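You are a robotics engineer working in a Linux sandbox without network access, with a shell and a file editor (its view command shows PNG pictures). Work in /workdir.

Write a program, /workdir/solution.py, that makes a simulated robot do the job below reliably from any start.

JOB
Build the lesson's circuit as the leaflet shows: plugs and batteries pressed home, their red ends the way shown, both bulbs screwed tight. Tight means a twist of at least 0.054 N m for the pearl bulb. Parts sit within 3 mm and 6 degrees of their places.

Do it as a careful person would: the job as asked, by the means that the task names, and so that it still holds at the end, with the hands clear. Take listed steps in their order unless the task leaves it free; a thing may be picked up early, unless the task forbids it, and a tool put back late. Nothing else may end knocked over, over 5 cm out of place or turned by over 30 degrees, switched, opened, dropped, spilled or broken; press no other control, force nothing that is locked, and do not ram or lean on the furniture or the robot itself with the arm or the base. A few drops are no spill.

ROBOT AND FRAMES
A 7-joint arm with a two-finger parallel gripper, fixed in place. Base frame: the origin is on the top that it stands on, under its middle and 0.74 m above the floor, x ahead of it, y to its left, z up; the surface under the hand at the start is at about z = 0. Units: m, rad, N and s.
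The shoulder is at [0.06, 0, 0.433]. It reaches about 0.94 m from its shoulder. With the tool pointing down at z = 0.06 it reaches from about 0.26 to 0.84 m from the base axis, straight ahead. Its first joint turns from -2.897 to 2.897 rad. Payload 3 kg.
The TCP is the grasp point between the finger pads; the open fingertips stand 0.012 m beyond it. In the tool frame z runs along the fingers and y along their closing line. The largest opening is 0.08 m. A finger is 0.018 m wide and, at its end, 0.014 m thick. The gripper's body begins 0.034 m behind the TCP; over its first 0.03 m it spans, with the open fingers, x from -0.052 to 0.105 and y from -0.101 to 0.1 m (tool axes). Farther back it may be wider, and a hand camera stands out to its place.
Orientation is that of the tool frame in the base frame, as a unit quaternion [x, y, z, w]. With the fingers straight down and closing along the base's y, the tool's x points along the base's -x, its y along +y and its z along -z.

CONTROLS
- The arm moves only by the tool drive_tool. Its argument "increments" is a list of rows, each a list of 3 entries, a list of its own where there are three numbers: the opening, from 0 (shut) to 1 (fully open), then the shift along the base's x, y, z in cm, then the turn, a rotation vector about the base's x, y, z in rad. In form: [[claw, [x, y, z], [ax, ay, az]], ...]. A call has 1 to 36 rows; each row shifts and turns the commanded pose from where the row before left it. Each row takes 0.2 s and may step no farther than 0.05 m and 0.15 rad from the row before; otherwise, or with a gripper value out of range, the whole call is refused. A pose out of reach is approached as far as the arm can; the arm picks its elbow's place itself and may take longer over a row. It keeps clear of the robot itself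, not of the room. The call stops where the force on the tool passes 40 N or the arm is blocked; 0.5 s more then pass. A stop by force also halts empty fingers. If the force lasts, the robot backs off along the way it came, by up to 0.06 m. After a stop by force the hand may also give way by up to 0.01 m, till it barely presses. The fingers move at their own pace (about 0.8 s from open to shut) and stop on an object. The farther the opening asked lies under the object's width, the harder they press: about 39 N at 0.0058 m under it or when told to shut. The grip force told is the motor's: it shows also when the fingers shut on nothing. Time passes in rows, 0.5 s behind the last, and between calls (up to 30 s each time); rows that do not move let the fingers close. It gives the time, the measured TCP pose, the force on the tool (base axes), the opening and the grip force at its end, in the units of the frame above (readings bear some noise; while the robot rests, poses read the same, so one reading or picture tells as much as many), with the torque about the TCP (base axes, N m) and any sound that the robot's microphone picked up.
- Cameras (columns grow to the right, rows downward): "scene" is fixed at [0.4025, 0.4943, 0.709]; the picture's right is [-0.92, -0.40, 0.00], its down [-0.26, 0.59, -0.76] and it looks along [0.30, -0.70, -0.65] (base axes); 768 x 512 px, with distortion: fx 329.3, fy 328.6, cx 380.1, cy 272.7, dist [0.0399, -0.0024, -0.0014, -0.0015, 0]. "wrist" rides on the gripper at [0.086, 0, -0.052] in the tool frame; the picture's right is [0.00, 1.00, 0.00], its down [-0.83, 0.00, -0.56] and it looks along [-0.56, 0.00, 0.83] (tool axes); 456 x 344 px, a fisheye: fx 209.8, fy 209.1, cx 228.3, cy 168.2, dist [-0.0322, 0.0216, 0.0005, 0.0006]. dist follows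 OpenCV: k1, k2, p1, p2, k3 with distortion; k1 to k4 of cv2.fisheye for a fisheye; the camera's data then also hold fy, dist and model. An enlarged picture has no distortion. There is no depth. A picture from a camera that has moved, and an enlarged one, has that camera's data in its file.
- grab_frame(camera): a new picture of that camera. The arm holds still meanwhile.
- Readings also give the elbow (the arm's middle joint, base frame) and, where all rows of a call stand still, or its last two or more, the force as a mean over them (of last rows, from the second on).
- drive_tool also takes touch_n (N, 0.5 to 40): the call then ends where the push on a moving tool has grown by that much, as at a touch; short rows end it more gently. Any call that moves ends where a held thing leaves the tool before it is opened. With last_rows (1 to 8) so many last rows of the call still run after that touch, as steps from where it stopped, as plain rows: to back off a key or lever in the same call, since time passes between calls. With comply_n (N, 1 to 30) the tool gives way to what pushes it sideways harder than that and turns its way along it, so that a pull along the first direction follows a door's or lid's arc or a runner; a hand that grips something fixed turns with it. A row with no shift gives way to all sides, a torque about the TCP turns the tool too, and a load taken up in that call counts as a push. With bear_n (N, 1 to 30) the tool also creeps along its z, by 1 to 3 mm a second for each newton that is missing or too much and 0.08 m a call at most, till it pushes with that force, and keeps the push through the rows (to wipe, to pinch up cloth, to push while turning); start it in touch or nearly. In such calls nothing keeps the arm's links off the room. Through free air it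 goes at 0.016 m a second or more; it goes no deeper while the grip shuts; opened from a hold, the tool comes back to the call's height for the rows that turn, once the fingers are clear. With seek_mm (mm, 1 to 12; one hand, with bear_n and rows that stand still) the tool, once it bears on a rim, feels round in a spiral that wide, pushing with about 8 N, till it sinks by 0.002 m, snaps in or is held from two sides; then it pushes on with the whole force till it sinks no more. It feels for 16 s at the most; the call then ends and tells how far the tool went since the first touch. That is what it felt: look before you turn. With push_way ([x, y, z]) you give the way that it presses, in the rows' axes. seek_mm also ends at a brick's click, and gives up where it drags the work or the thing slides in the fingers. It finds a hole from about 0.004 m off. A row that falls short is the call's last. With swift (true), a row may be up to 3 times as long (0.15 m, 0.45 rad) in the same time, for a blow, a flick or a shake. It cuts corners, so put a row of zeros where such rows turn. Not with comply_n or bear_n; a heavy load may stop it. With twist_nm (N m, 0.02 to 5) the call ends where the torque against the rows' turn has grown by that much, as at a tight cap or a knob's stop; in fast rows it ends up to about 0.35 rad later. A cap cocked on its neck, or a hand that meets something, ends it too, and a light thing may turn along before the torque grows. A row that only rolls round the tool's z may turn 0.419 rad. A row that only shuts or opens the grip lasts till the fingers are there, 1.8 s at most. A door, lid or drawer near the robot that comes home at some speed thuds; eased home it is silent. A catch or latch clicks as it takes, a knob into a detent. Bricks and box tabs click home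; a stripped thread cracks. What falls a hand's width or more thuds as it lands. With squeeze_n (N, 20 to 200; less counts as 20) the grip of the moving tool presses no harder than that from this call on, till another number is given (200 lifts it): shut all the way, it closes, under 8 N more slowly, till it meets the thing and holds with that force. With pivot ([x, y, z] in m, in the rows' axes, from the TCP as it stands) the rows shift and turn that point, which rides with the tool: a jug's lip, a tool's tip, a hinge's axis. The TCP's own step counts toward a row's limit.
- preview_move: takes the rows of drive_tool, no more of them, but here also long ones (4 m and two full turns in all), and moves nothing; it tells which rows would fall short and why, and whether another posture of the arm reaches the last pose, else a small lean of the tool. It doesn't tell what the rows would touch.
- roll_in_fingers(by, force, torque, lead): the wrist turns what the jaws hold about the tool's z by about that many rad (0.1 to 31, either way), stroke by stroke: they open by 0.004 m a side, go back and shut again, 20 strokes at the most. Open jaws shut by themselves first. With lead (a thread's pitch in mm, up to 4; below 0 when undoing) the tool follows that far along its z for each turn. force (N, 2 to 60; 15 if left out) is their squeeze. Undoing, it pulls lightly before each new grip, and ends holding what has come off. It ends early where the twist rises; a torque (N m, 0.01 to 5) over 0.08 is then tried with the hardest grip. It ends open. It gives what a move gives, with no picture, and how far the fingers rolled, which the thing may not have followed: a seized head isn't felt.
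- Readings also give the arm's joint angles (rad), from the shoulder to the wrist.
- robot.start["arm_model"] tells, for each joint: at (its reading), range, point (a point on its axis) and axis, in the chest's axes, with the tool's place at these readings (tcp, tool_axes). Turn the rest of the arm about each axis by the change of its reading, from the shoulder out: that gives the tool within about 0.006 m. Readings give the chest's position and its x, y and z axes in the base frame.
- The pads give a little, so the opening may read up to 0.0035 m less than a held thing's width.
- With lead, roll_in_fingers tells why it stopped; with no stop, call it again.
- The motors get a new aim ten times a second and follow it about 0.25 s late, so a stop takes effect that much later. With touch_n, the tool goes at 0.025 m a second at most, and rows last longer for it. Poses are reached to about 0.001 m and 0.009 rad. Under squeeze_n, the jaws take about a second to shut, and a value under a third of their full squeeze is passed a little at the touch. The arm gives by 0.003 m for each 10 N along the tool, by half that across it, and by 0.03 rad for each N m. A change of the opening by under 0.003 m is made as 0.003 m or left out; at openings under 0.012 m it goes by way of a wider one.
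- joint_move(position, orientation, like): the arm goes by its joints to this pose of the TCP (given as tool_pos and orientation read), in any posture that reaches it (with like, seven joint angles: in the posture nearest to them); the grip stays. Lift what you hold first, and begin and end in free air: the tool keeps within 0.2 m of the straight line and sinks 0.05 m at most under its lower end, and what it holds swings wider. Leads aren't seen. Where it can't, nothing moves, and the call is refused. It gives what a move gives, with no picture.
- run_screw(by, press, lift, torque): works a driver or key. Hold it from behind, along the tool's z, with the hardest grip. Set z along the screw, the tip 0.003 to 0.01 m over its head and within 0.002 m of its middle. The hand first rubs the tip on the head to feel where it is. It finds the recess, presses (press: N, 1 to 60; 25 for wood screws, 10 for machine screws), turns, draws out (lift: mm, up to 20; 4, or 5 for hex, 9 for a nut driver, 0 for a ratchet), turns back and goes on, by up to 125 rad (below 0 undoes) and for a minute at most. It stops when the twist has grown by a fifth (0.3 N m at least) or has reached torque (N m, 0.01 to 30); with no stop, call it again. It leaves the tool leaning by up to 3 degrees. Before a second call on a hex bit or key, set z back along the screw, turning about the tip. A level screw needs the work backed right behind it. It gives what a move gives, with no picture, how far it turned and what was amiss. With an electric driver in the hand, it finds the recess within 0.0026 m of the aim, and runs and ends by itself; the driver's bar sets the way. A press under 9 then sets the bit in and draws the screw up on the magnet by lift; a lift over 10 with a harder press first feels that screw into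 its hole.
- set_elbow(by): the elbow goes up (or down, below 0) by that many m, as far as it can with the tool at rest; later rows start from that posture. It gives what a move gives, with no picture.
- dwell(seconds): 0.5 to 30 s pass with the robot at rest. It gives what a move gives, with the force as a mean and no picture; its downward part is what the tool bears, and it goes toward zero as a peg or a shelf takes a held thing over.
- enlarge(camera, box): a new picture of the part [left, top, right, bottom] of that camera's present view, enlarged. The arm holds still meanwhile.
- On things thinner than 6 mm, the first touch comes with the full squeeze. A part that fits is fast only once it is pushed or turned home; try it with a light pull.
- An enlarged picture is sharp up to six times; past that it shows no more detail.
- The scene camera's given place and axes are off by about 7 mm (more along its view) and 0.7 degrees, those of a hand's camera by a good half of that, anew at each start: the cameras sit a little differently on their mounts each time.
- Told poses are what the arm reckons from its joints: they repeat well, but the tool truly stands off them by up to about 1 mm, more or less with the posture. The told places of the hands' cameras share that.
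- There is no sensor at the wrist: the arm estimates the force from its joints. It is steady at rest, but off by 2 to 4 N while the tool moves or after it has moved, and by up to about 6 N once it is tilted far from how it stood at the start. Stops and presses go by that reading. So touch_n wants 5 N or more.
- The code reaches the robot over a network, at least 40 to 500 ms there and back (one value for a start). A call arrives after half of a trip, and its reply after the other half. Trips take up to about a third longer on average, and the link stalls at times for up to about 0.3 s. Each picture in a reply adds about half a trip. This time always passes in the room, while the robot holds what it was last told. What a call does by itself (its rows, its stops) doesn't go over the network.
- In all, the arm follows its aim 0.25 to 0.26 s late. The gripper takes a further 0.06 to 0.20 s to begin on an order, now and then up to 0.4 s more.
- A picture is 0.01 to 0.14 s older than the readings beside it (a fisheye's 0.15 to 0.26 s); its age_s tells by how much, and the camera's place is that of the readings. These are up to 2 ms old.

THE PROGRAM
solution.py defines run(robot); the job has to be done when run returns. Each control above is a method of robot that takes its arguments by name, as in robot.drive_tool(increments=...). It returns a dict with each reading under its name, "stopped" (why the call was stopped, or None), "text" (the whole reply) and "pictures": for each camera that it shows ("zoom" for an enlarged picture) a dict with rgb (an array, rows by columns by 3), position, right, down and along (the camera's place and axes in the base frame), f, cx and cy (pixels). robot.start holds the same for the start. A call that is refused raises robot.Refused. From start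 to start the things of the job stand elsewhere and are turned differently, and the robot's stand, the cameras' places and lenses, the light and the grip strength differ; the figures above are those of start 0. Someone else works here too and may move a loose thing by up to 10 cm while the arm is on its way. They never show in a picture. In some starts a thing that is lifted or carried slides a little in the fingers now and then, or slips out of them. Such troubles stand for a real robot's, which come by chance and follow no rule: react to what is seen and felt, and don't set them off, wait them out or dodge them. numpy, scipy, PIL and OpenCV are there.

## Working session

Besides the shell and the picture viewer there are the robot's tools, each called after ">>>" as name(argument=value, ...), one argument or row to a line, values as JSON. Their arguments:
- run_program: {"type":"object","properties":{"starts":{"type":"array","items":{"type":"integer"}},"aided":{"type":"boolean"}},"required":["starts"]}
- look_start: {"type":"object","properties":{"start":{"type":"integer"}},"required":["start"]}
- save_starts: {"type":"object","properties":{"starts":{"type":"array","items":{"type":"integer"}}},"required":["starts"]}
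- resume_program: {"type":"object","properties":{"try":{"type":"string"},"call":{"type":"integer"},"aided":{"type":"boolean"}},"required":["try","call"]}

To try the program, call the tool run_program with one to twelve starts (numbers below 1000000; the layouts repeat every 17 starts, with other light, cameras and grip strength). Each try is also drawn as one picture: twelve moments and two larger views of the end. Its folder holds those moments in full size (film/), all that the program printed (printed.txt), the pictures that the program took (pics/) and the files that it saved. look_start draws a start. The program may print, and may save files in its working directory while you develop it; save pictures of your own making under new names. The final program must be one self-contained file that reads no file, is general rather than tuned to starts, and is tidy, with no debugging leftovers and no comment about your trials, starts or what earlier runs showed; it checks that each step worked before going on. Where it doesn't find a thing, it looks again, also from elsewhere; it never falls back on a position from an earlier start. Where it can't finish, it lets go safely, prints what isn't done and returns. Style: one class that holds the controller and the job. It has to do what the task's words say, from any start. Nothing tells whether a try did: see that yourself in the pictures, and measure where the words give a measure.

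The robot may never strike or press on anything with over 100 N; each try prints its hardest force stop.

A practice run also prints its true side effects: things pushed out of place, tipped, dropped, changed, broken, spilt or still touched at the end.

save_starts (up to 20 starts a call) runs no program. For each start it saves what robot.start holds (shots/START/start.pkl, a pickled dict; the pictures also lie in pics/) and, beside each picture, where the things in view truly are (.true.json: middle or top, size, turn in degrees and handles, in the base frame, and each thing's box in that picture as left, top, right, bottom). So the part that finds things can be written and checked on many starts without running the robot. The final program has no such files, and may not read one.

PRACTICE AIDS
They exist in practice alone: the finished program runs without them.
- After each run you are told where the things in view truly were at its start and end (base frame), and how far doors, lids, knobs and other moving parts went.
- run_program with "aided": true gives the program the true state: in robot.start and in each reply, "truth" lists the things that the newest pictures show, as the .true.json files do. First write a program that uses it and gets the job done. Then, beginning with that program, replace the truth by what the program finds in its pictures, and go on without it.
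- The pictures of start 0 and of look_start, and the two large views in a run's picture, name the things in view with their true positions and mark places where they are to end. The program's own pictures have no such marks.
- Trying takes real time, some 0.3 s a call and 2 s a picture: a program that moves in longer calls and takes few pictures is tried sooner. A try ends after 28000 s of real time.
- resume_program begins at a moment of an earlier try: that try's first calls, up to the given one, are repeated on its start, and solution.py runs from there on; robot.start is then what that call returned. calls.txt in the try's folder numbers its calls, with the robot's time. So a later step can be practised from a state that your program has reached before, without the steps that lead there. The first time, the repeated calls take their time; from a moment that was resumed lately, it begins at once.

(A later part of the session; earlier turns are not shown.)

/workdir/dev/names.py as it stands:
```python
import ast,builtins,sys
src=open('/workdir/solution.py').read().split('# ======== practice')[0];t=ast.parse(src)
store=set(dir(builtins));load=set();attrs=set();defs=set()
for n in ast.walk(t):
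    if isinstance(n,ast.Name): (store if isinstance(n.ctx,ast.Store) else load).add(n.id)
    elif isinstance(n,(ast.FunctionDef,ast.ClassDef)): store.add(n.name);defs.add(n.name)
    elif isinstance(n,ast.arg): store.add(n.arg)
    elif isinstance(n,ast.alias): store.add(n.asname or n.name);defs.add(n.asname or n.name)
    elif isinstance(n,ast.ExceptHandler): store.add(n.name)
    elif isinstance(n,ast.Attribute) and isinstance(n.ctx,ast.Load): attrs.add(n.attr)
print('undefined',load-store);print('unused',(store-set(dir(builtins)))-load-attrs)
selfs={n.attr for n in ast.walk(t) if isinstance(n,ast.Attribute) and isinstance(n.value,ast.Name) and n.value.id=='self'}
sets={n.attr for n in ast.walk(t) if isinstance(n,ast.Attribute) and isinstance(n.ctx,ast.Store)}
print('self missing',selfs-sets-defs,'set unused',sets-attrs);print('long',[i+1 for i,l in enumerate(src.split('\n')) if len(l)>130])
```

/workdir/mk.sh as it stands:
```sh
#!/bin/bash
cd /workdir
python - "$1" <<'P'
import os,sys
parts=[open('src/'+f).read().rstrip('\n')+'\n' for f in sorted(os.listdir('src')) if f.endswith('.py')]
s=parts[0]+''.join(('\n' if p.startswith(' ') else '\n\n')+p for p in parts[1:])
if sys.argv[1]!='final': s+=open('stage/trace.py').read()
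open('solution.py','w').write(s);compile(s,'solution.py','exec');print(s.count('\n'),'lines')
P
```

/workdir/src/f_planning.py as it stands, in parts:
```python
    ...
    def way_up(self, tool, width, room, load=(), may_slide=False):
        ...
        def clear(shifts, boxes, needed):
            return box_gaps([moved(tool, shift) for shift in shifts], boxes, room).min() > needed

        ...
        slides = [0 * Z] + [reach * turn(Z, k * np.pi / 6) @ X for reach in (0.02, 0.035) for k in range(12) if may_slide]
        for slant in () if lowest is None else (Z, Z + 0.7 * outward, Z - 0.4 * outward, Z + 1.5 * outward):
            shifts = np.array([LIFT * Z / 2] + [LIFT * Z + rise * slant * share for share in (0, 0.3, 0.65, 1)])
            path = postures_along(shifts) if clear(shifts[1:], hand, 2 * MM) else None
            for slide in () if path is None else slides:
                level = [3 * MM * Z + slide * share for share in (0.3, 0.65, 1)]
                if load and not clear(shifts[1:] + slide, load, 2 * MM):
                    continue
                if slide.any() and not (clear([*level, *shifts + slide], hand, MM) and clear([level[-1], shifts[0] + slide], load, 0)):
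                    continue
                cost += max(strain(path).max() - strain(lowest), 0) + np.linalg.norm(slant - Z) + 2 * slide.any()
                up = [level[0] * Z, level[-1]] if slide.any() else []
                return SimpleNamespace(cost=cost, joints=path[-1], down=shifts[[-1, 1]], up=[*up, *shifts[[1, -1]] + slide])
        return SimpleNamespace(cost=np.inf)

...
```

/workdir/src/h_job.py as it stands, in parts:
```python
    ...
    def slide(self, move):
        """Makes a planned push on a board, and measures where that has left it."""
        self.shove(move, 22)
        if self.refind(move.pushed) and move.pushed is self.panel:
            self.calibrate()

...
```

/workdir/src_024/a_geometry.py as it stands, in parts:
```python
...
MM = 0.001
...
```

```bash
cd /workdir && cat src/g_handling.py src/h_job.py; cat stage/trace.py
```

```text
    # ------------------------------------------------------------ handling parts

    def lower(self, height):
        """Down to the height unless the hand meets something first; how far above it the hand then is."""
        self.shift((height - self.tool[2, 3]) * Z, step=0.004, touch_n=7)
        return self.tool[2, 3] - height

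    def reach(self, part, link):
        """Brings the open fingers to just above a part; the tool's pose at the part."""
        self.attempts.append(link.tool)
        self.withdraw()
        self.set_opening(FULL_OPENING)
        self.travel(link.way.joints)
        own = inverse(part.pose) @ link.tool
        self.confirm(part)
        tool = part.pose @ own
        self.claw = (link.width + 2 * PLAY) / FULL_OPENING
        self.way_out = [moved(tool, shift) for shift in link.way.down[::-1]]
        self.settle([moved(tool, shift) for shift in (*link.way.down, 0.018 * Z)])
        return tool

    def grasp(self, part, link):
        """Closes the fingers on a part; the tool's pose at the part."""
        tool = self.reach(part, link)
        if self.lower(tool[2, 3]) > 2 * MM:
            self.lose(part, part.pose[:3, 3], 'did not let the fingers past')
        self.set_opening(0, squeeze_n=part.kind.squeeze)
        if not min(link.width - 4 * MM, 0.014) < self.gap < link.width + 3 * MM:
            self.set_opening(link.width + 2 * PLAY)
            self.lose(part, part.pose[:3, 3], 'was not caught')
        return tool

    def pick(self, part, link):
        tool = self.grasp(part, link)
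        self.held, self.in_hand, self.fumbles = part, inverse(self.tool) @ part.pose, 0
        self.in_hand[1, 3] = (inverse(tool) @ part.pose)[1, 3]
        self.way_out = [moved(tool, shift) for shift in link.way.up]
        self.withdraw()
        self.sight_held()

    def release(self):
        """Lets go of the part where it is now."""
        self.held.pose, self.held = self.tool @ self.in_hand, None
        self.set_opening(self.gap + 2 * PLAY)

    def lay_down(self, height):
        """Lowers the held part onto what is under it and lets go."""
        part = self.held
        self.lower(height)
        self.release()
        self.follow(part, part.pose[:3, 3])

    def shove(self, move, force):
        """Makes a planned push with the shut fingers, with no more than about that force; how far they went."""
        self.attempts.append(move.tool)
        self.withdraw()
        self.set_opening(0)
        self.descend(move.tool, move.way)
        if self.lower(move.tool[2, 3]) < 2 * MM:
            ahead, idle = unit(move.push), self.force
            for _ in range(round(move.push @ ahead / STRIDE)):
                if not self.shift(STRIDE * ahead) or (idle - self.force) @ ahead > force:
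                    break
            self.shift(-3 * MM * ahead)
            self.way_out = [moved(self.aim, shift) for shift in move.way_out.up]
        return self.tool[:3, 3] - move.tool[:3, 3]

    def put(self, link, place):
        """Carries the held part to the planned spot and sets it down there."""
        part, spot = self.held, link.spot
        self.attempts.append(link.tool)
        self.descend(link.tool, link.way)
        if spot.role == 'patch':
            return self.lay_down(link.tool[2, 3] - 2 * MM)
        own = inverse(spot.board.pose) @ link.pose
        self.heard = ''
        tool = self.insert(spot, own)
        if spot.role == 'home':
            self.push_home(tool[2, 3])
        self.way_out[0] = moved(self.aim, LIFT * Z)
        self.release()
        height, part.pose = part.pose[2, 3], spot.board.pose @ own
        if spot.role != 'rack':
            part.place, part.done = place, part.kind is not BULB and 'snap' in self.heard
            part.pose = moved(self.panel.pose @ place.pose, 0 * Z if part.done else (height - part.kind.home) * Z)
        self.withdraw()

    def insert(self, spot, own):
        """Lines the held part up with its holes by sight, and lowers it in or feels for them; the tool's pose at the spot."""
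        part = self.held
        for _ in range(2):
            self.sight_held()
            tool = self.sight_board(spot.board, (spot.board.pose @ own)[:3, 3]) @ own @ inverse(self.in_hand)
            if not np.isfinite(self.tightness(tool[None], self.gap + 2 * PLAY, self.room(), 1.5 * MM)[0]):
                raise Setback(f'the {part.kind.name} has shifted in the fingers')
            self.way_out[0] = moved(tool, LIFT * Z)
            self.settle([moved(tool, (spot.rim + 4 * MM) * Z)])
            entered = tool[2, 3] + (spot.rim - 8 * MM if spot.role == 'home' else 0)
            if self.lower(entered) > 3.2 * MM:
                self.drive([self.aim] * 2, bear_n=8, seek_mm=5, push_way=[0, 0, -1])
                self.aim = self.tool
            if self.tool[2, 3] < entered + 3.2 * MM:
                return tool
            self.drive([moved(self.aim, 8 * MM * Z), self.way_out[0]])
        raise Setback(f'the {part.kind.name} does not go into its holes')

    def push_home(self, height):
        """Pushes down step by step till the part snaps in, then takes the load off.

        Under load the arm gives way sideways, which would cock the part and jam it; each step makes up for that.
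        """
        line = self.tool[:3, 3]
        while 'snap' not in self.heard and self.force[2] < 29 and self.aim[2, 3] > height - 9 * MM:
            if not self.shift((line - self.tool[:3, 3]) * [1, 1, 0] - 2 * MM * Z):
                break
        self.drive([moved(self.tool, 0.5 * MM * Z)])

    def press(self, part):
        """Presses a part that stands at its place home, with both fingertips on its top."""
        tool = self.reach(part, self.plan_fastening(part))
        height = tool[2, 3] - part.pose[2, 3] + part.kind.home
        self.heard = ''
        self.lower(tool[2, 3] + MM)
        self.push_home(height)
        part.done = 'snap' in self.heard or self.tool[2, 3] < height + MM
        if not part.done:
            self.lose(part, part.pose[:3, 3], 'did not snap in')
        part.pose = self.panel.pose @ part.place.pose
        self.withdraw()

    def screw(self, part):
        """Turns a bulb that stands in its socket till the twist stops it at once."""
        self.grasp(part, self.plan_fastening(part))
        for _ in range(5):
            reply = self.call('roll_in_fingers', by=20, force=20, torque=TIGHT, lead=1.8)
            part.done = 'twist' in str(reply['stopped']) and abs(reply['fingers rolled']) < 0.3
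            if part.done:
                break
        self.aim, self.claw = self.tool, self.gap / FULL_OPENING
        self.way_out = [pose(T[:3, 3], self.tool[:3, :3]) for T in self.way_out]
        if not part.done:
            self.lose(part, part.pose[:3, 3], 'did not get tight')
        part.pose = self.panel.pose @ part.place.pose
        self.withdraw()
    # ------------------------------------------------------------ the job

    def occupant(self, place):
        return next((part for part in self.parts if part.place is place), None)

    def open_places(self):
        return [place for place in self.places if not any(part.place is place and part.done for part in self.parts)]

    def loose(self, kind):
        return [part for part in self.parts if part.kind is kind and not part.place]

    def slide(self, move):
        """Makes a planned push on a board, and measures where that has left it."""
        self.shove(move, 22)
        if self.refind(move.pushed) and move.pushed is self.panel:
            self.calibrate()

    def put_down(self, place):
        """Makes the next move with the held part, planned for how it is held; after two mishaps it is laid down."""
        self.fumbles += 1
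        plan = (self.fumbles < 3 and self.plan(self.held, place)) or (self.fumbles < 5 and self.plan(self.held, None))
        if plan:
            self.put(plan[1][1], place)
        else:
            self.unload()

    def unload(self):
        """Lays the held part down on a free patch, however it hangs in the fingers."""
        for point, yaw in itertools.product(self.free_patches(self.tool[:3, 3]), np.arange(8) * np.pi / 4):
            tool = pose(point + 0.02 * Z, turn(Z, yaw) @ DOWNWARD)
            way = self.way_up(tool, self.gap, self.room())
            if np.isfinite(way.cost):
                self.descend(tool, way)
                return self.lay_down(point[2] + 0.01)
        raise Setback(f'there is nowhere to put the {self.held.kind.name}')

    def advance(self, places):
        """Does the next thing toward filling the open places of one step: the leftmost that can be done."""
        if self.held:
            return self.put_down(next((place for place in places if place.kind is self.held.kind), None))
        self.look_again(places)
        move = not self.attempts and self.plan_elbow_room()
        if move:
            return self.slide(move)
        for part in filter(None, map(self.occupant, places)):
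            return self.screw(part) if part.kind is BULB else self.press(part)
        for place in places:
            plans = [(plan, part) for part in self.loose(place.kind) for plan in [self.plan(part, place)] if plan]
            if plans:
                (_, chain), part = min(plans, key=lambda option: option[0][0] + 10 * (option[1].conviction < SURE))
                self.pick(part, chain[0])
                return self.put_down(place)
        self.make_way([part for place in places for part in self.loose(place.kind)])

    def make_way(self, stuck):
        """Frees a part that cannot be gripped: takes a neighbour away, or pushes it clear, or a board away from it.

        Failing that, it has a fresh look and lets the hand come closer to things.
        """
        for part in stuck:
            for other in self.blockers(part):
                plan = self.plan(other, None)
                if plan:
                    self.pick(other, plan[1][0])
                    return self.put(plan[1][1], None)
            move = part.conviction > SURE and (self.plan_shove(part) or self.plan_widening(part))
            if move and move.pushed is part:
                return self.follow(part, part.pose[:3, 3] + self.shove(move, 8))
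            if move:
                self.slide(move)
                return self.follow(part, part.pose[:3, 3])
        self.patience -= 2 if stuck else PATIENCE // 3
        if stuck:
            self.clutter, self.boldness = [], min(self.boldness + MM * (stuck[0].conviction > SURE), 3 * MM)
            self.lose(stuck[0], stuck[0].pose[:3, 3], 'cannot be gripped')
        raise Setback('a part was not found')

    def check_circuit(self):
        """Looks the finished circuit over, closely where there is doubt; what is not at home is open again."""
        def at_home(part):
            return part and part.pose[2, 3] < part.kind.home + 2 * MM

        middle = apply(self.panel.pose, PANEL_TOP * Z)
        views = [self.view_from(middle, 0.16, 0.27, 25)]
        views.append(self.view_from(middle, 0.16, 0.27, 25, views))
        for place in self.places:
            if not at_home(self.standing_at(place, views)):
                point = (self.panel.pose @ place.pose)[:3, 3]
                if not at_home(self.standing_at(place, self.close_views(point))):
                    self.lose(self.occupant(place), point, 'is not at home')

    def assemble(self):
        """Works through the leaflet's steps in their order, and takes up again whatever goes wrong."""
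        for _ in range(150):
            places = self.open_places()
            try:
                if not self.surveyed:
                    self.survey()
                elif places:
                    self.advance([place for place in places if place.step == places[0].step])
                else:
                    return self.check_circuit()
            except Setback as setback:
                self.patience -= 1
                if self.patience <= 0:
                    raise
                print(f'Trying again: {setback}.')
            if len(self.open_places()) < len(places):
                self.attempts, self.boldness = [], 0.0
        raise Setback('the work makes no headway')

    def let_go(self):
        """Sets down what is in the fingers, at the worst right where the hand is, and takes the hand up."""
        with suppress(Setback):
            if self.held:
                self.unload()
        with suppress(Setback):
            if self.held:
                self.way_out = [self.tool]
                self.lower(0.01)
                self.release()
        with suppress(Setback):
            self.withdraw()

    def build(self):
        try:
            self.assemble()
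        except Setback as setback:
            print(f'Giving up: {setback}.')
        finally:
            self.let_go()
        for place in self.open_places():
            print(f'Not done: the {place.kind.name} of step {place.step + 1}.')


def run(robot):
    CircuitBuilder(robot).build()


# ======== practice tracing
import pickle, time, traceback
np.set_printoptions(precision=1, suppress=True, linewidth=200)
LOG = []
STOP_AFTER = None
_fit = fit
LAST, FITS = {}, []


def fit(model, T, views, *a, **k):
    found = _fit(model, T, views, *a, **k)
    LAST.update(model=model, start=T, found=found)
    FITS[:] = FITS[-60:] + [found]
    return found


_likeliest, LEADS_SEEN = likeliest, []


def likeliest(*a):
    LEADS_SEEN.append(_likeliest(*a))
    return LEADS_SEEN[-1]


def tl(T):
    return '%s%d' % ('^' if T[2, 0] > 0 else 'v', np.degrees(np.arccos(min(1, -T[2, 2]))))


class Traced(CircuitBuilder):
    calls = peak = 0
    clock = 0
    seen, fresh, recent = {}, [], None

    def say(self, *a):
        print('[%d %.0fs]' % (self.calls, self.clock), *a)

    def call(self, control, **arguments):
        self.calls += 1
        try:
            reply = super().call(control, **arguments)
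        except Setback as e:
            self.say('   refused', e)
            raise
        self.clock = reply.get('clock', self.clock)
        self.last = reply
        self.peak = max(self.peak, self.force[2])
        if control == 'enlarge':
            pic = dict(reply['pictures']['zoom'])
            pic['rgb'] = cv2.imencode('.jpg', pic['rgb'], [cv2.IMWRITE_JPEG_QUALITY, 97])[1]
            import sys
            self.watch(reply.get('truth'))
            LOG.append(dict(n=self.calls, pic=pic, tool=self.tool, gap=self.gap, gain=self.gain, fix=self.fix, by=sys._getframe(2).f_code.co_name,
                            held=self.held and self.held.kind.name, in_hand=self.in_hand, truth=reply.get('truth'),
                            boards=[b.pose for b in self.boards], clutter=list(self.clutter), leaflet=self.leaflet, parts=[(p.kind.name, p.pose.copy()) for p in self.parts if p is not self.held]))
        elif control == 'roll_in_fingers' or reply.get('stopped') or reply.get('heard') or 'short' in reply.get('text', ''):
            self.say('     ', control, 'z %.1f' % (self.tool[2, 3] * 1000), 'F', np.array(reply['force']), 'gap %.1f' % (self.gap * 1000), str(reply.get('stopped'))[:70], np.array(reply.get('the tool went since the first touch', [])) * 1000, reply['text'][reply['text'].find('short') - 60:][:250] if 'short' in reply['text'] else '', reply.get('heard') or '', reply.get('fingers rolled', ''))
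        return reply

    def result(self, name):
        T = LAST['found'][0]
        LOG[-1]['fit'] = T
        self.say('  ', name, 'agree %.2f n %d' % (agreement(LAST['found']), len(LAST['found'][1])), 'moved', difference(T, LAST['start']) * 1000)

    def inspect(self, point):
        part = super().inspect(point)
        self.say('inspect', apply(inverse(self.panel.pose), point)[:2] * 1000, [(p.kind.name, (p.pose[:3, 3] * 1000).round(1).tolist(), p.pose[2, :3].round(2).tolist(), round(float(p.conviction), 1)) for p in [part] if p], 'lead %.2f' % max([s for s, q in LEADS_SEEN[-30:] if q is point] + [0]))
        return part

    def chart(self, zone, view):
        self.say('chart', apply(inverse(self.panel.pose), zone[:3, 3])[:2] * 1000)
        return super().chart(zone, view)

    def standing_at(self, place, views):
        part = super().standing_at(place, views)
        self.say('   standing', place.kind.name, part and '%.1f' % ((part.pose[2, 3] - part.kind.home) * 1000), 'agree %.2f' % agreement(LAST['found']))
        return part

    def refind(self, board):
        r = super().refind(board)
        self.say('   refind', r, 'agree %.2f' % agreement(LAST['found']))
        return r

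    def watch(self, truth):
        for t in truth or ():
            c = np.array(t['centre'])
            if t['name'] in self.seen and np.linalg.norm(c - self.tool[:3, 3]) > 0.04 and min(np.linalg.norm(c - o) for o in self.seen[t['name']]) > 0.004:
                if not (self.recent and self.recent in t['name'] and any(np.linalg.norm(c - p.pose[:3, 3]) < 0.014 for p in self.parts)):
                    self.say('!! truth', t['name'], t['centre'], 'tilt', t['tilt'], 'yaw', t['yaw'])
            self.fresh.append((t['name'], c))
        for n, c in self.fresh:
            self.seen.setdefault(n, []).append(c)
        self.fresh = []
        self.recent = self.held.kind.name if self.held else self.recent

    def confirm(self, part):
        try:
            super().confirm(part)
        finally:
            self.result('confirm')

    def sight_held(self):
        before = self.in_hand
        super().sight_held()
        LOG[-1]['fit'] = self.tool @ self.in_hand
        self.say('   held agree %.2f' % max([agreement(f) for f in FITS[-60:] if np.allclose(f[0], LOG[-1]['fit'])] + [0]), 'gap %.1f' % (self.gap * 1000), 'change', difference(self.in_hand, before) * 1000)

    def sight_board(self, board, point):
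        try:
            return super().sight_board(board, point)
        finally:
            self.result('board')

    def pick(self, part, link):
        self.say('PICK', part.kind.name, 'w%.0f' % (link.width * 1000), tl(link.tool), 'at', link.tool[:3, 3] * 1000, 'arm %.1f' % link.way.cost, 'slide' if len(link.way.up) > 2 else '')
        super().pick(part, link)

    def put(self, link, place):
        self.say('PUT', link.spot.role, tl(link.tool), 'at', link.tool[:3, 3] * 1000, 'arm %.1f' % link.way.cost)
        super().put(link, place)

    def lower(self, height):
        left = super().lower(height)
        self.say('   lower left %.1f' % (left * 1000), 'F', np.array(self.last['force']))
        return left

    def push_home(self, height):
        n = self.calls
        self.peak = 0
        super().push_home(height)
        self.say('   push', 'snap' in self.heard, 'steps', self.calls - n - 1, 'peak %.0f' % self.peak, 'above home %.1f' % ((self.tool[2, 3] - height) * 1000))

    def press(self, part):
        self.say('PRESS', part.kind.name)
        super().press(part)

    def shove(self, move, force):
        self.say('SHOVE', tl(move.tool), move.tool[:3, 3] * 1000, move.push * 1000)
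        went = super().shove(move, force)
        self.say('   went', went * 1000)
        return went

    def plan_fastening(self, part):
        link = super().plan_fastening(part)
        self.say('   fastening', tl(link.tool), 'arm %.1f' % link.way.cost)
        return link

    def screw(self, part):
        self.say('SCREW')
        super().screw(part)


def run(robot):
    b = Traced(robot)
    b.watch(robot.start.get('truth'))
    import builtins
    lines = []
    b.say = lambda *a: lines.append(' '.join(['[%d %.0fs]' % (b.calls, b.clock), *map(str, a)]))
    globals()['print'] = lambda *a: (lines.append(' '.join(map(str, a))), builtins.print(*a))
    try:
        b.build()
    except Exception:
        print(traceback.format_exc()[-1200:])
    pickle.dump(LOG, open('log.pkl', 'wb'))
    print('END calls', b.calls, 'pics', len(LOG), 'clock %.0f' % b.clock, 'cpu %.0f' % time.process_time(), 'open', len(b.open_places()))
    open('trace.txt', 'w').write('\n'.join(lines) + '\n')
```

```bash
cd /workdir && python - <<'P'
p='src/f_planning.py'
s=open(p).read()
old="""                if slide.any() and not (clear([*level, *shifts + slide], hand, MM) and clear([level[-1], shifts[0] + slide], load, 0)):
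                    continue
"""
new="""                if slide.any() and not (clear([*level, *shifts + slide], hand, MM)
                                        and clear([level[-1], shifts[0] + slide], load, 0)):
                    continue
"""
assert old in s
open(p,'w').write(s.replace(old,new))
P
./mk.sh final && (cd dev && python names.py); ./mk.sh; ls runs | tail -5
```

```text
1902 lines
undefined set()
unused {None, '_', '__init__', 'run'}
self missing set() set unused set()
long []
2069 lines
024_start9
025_start2
025_start27
025_start30
026_start2
```

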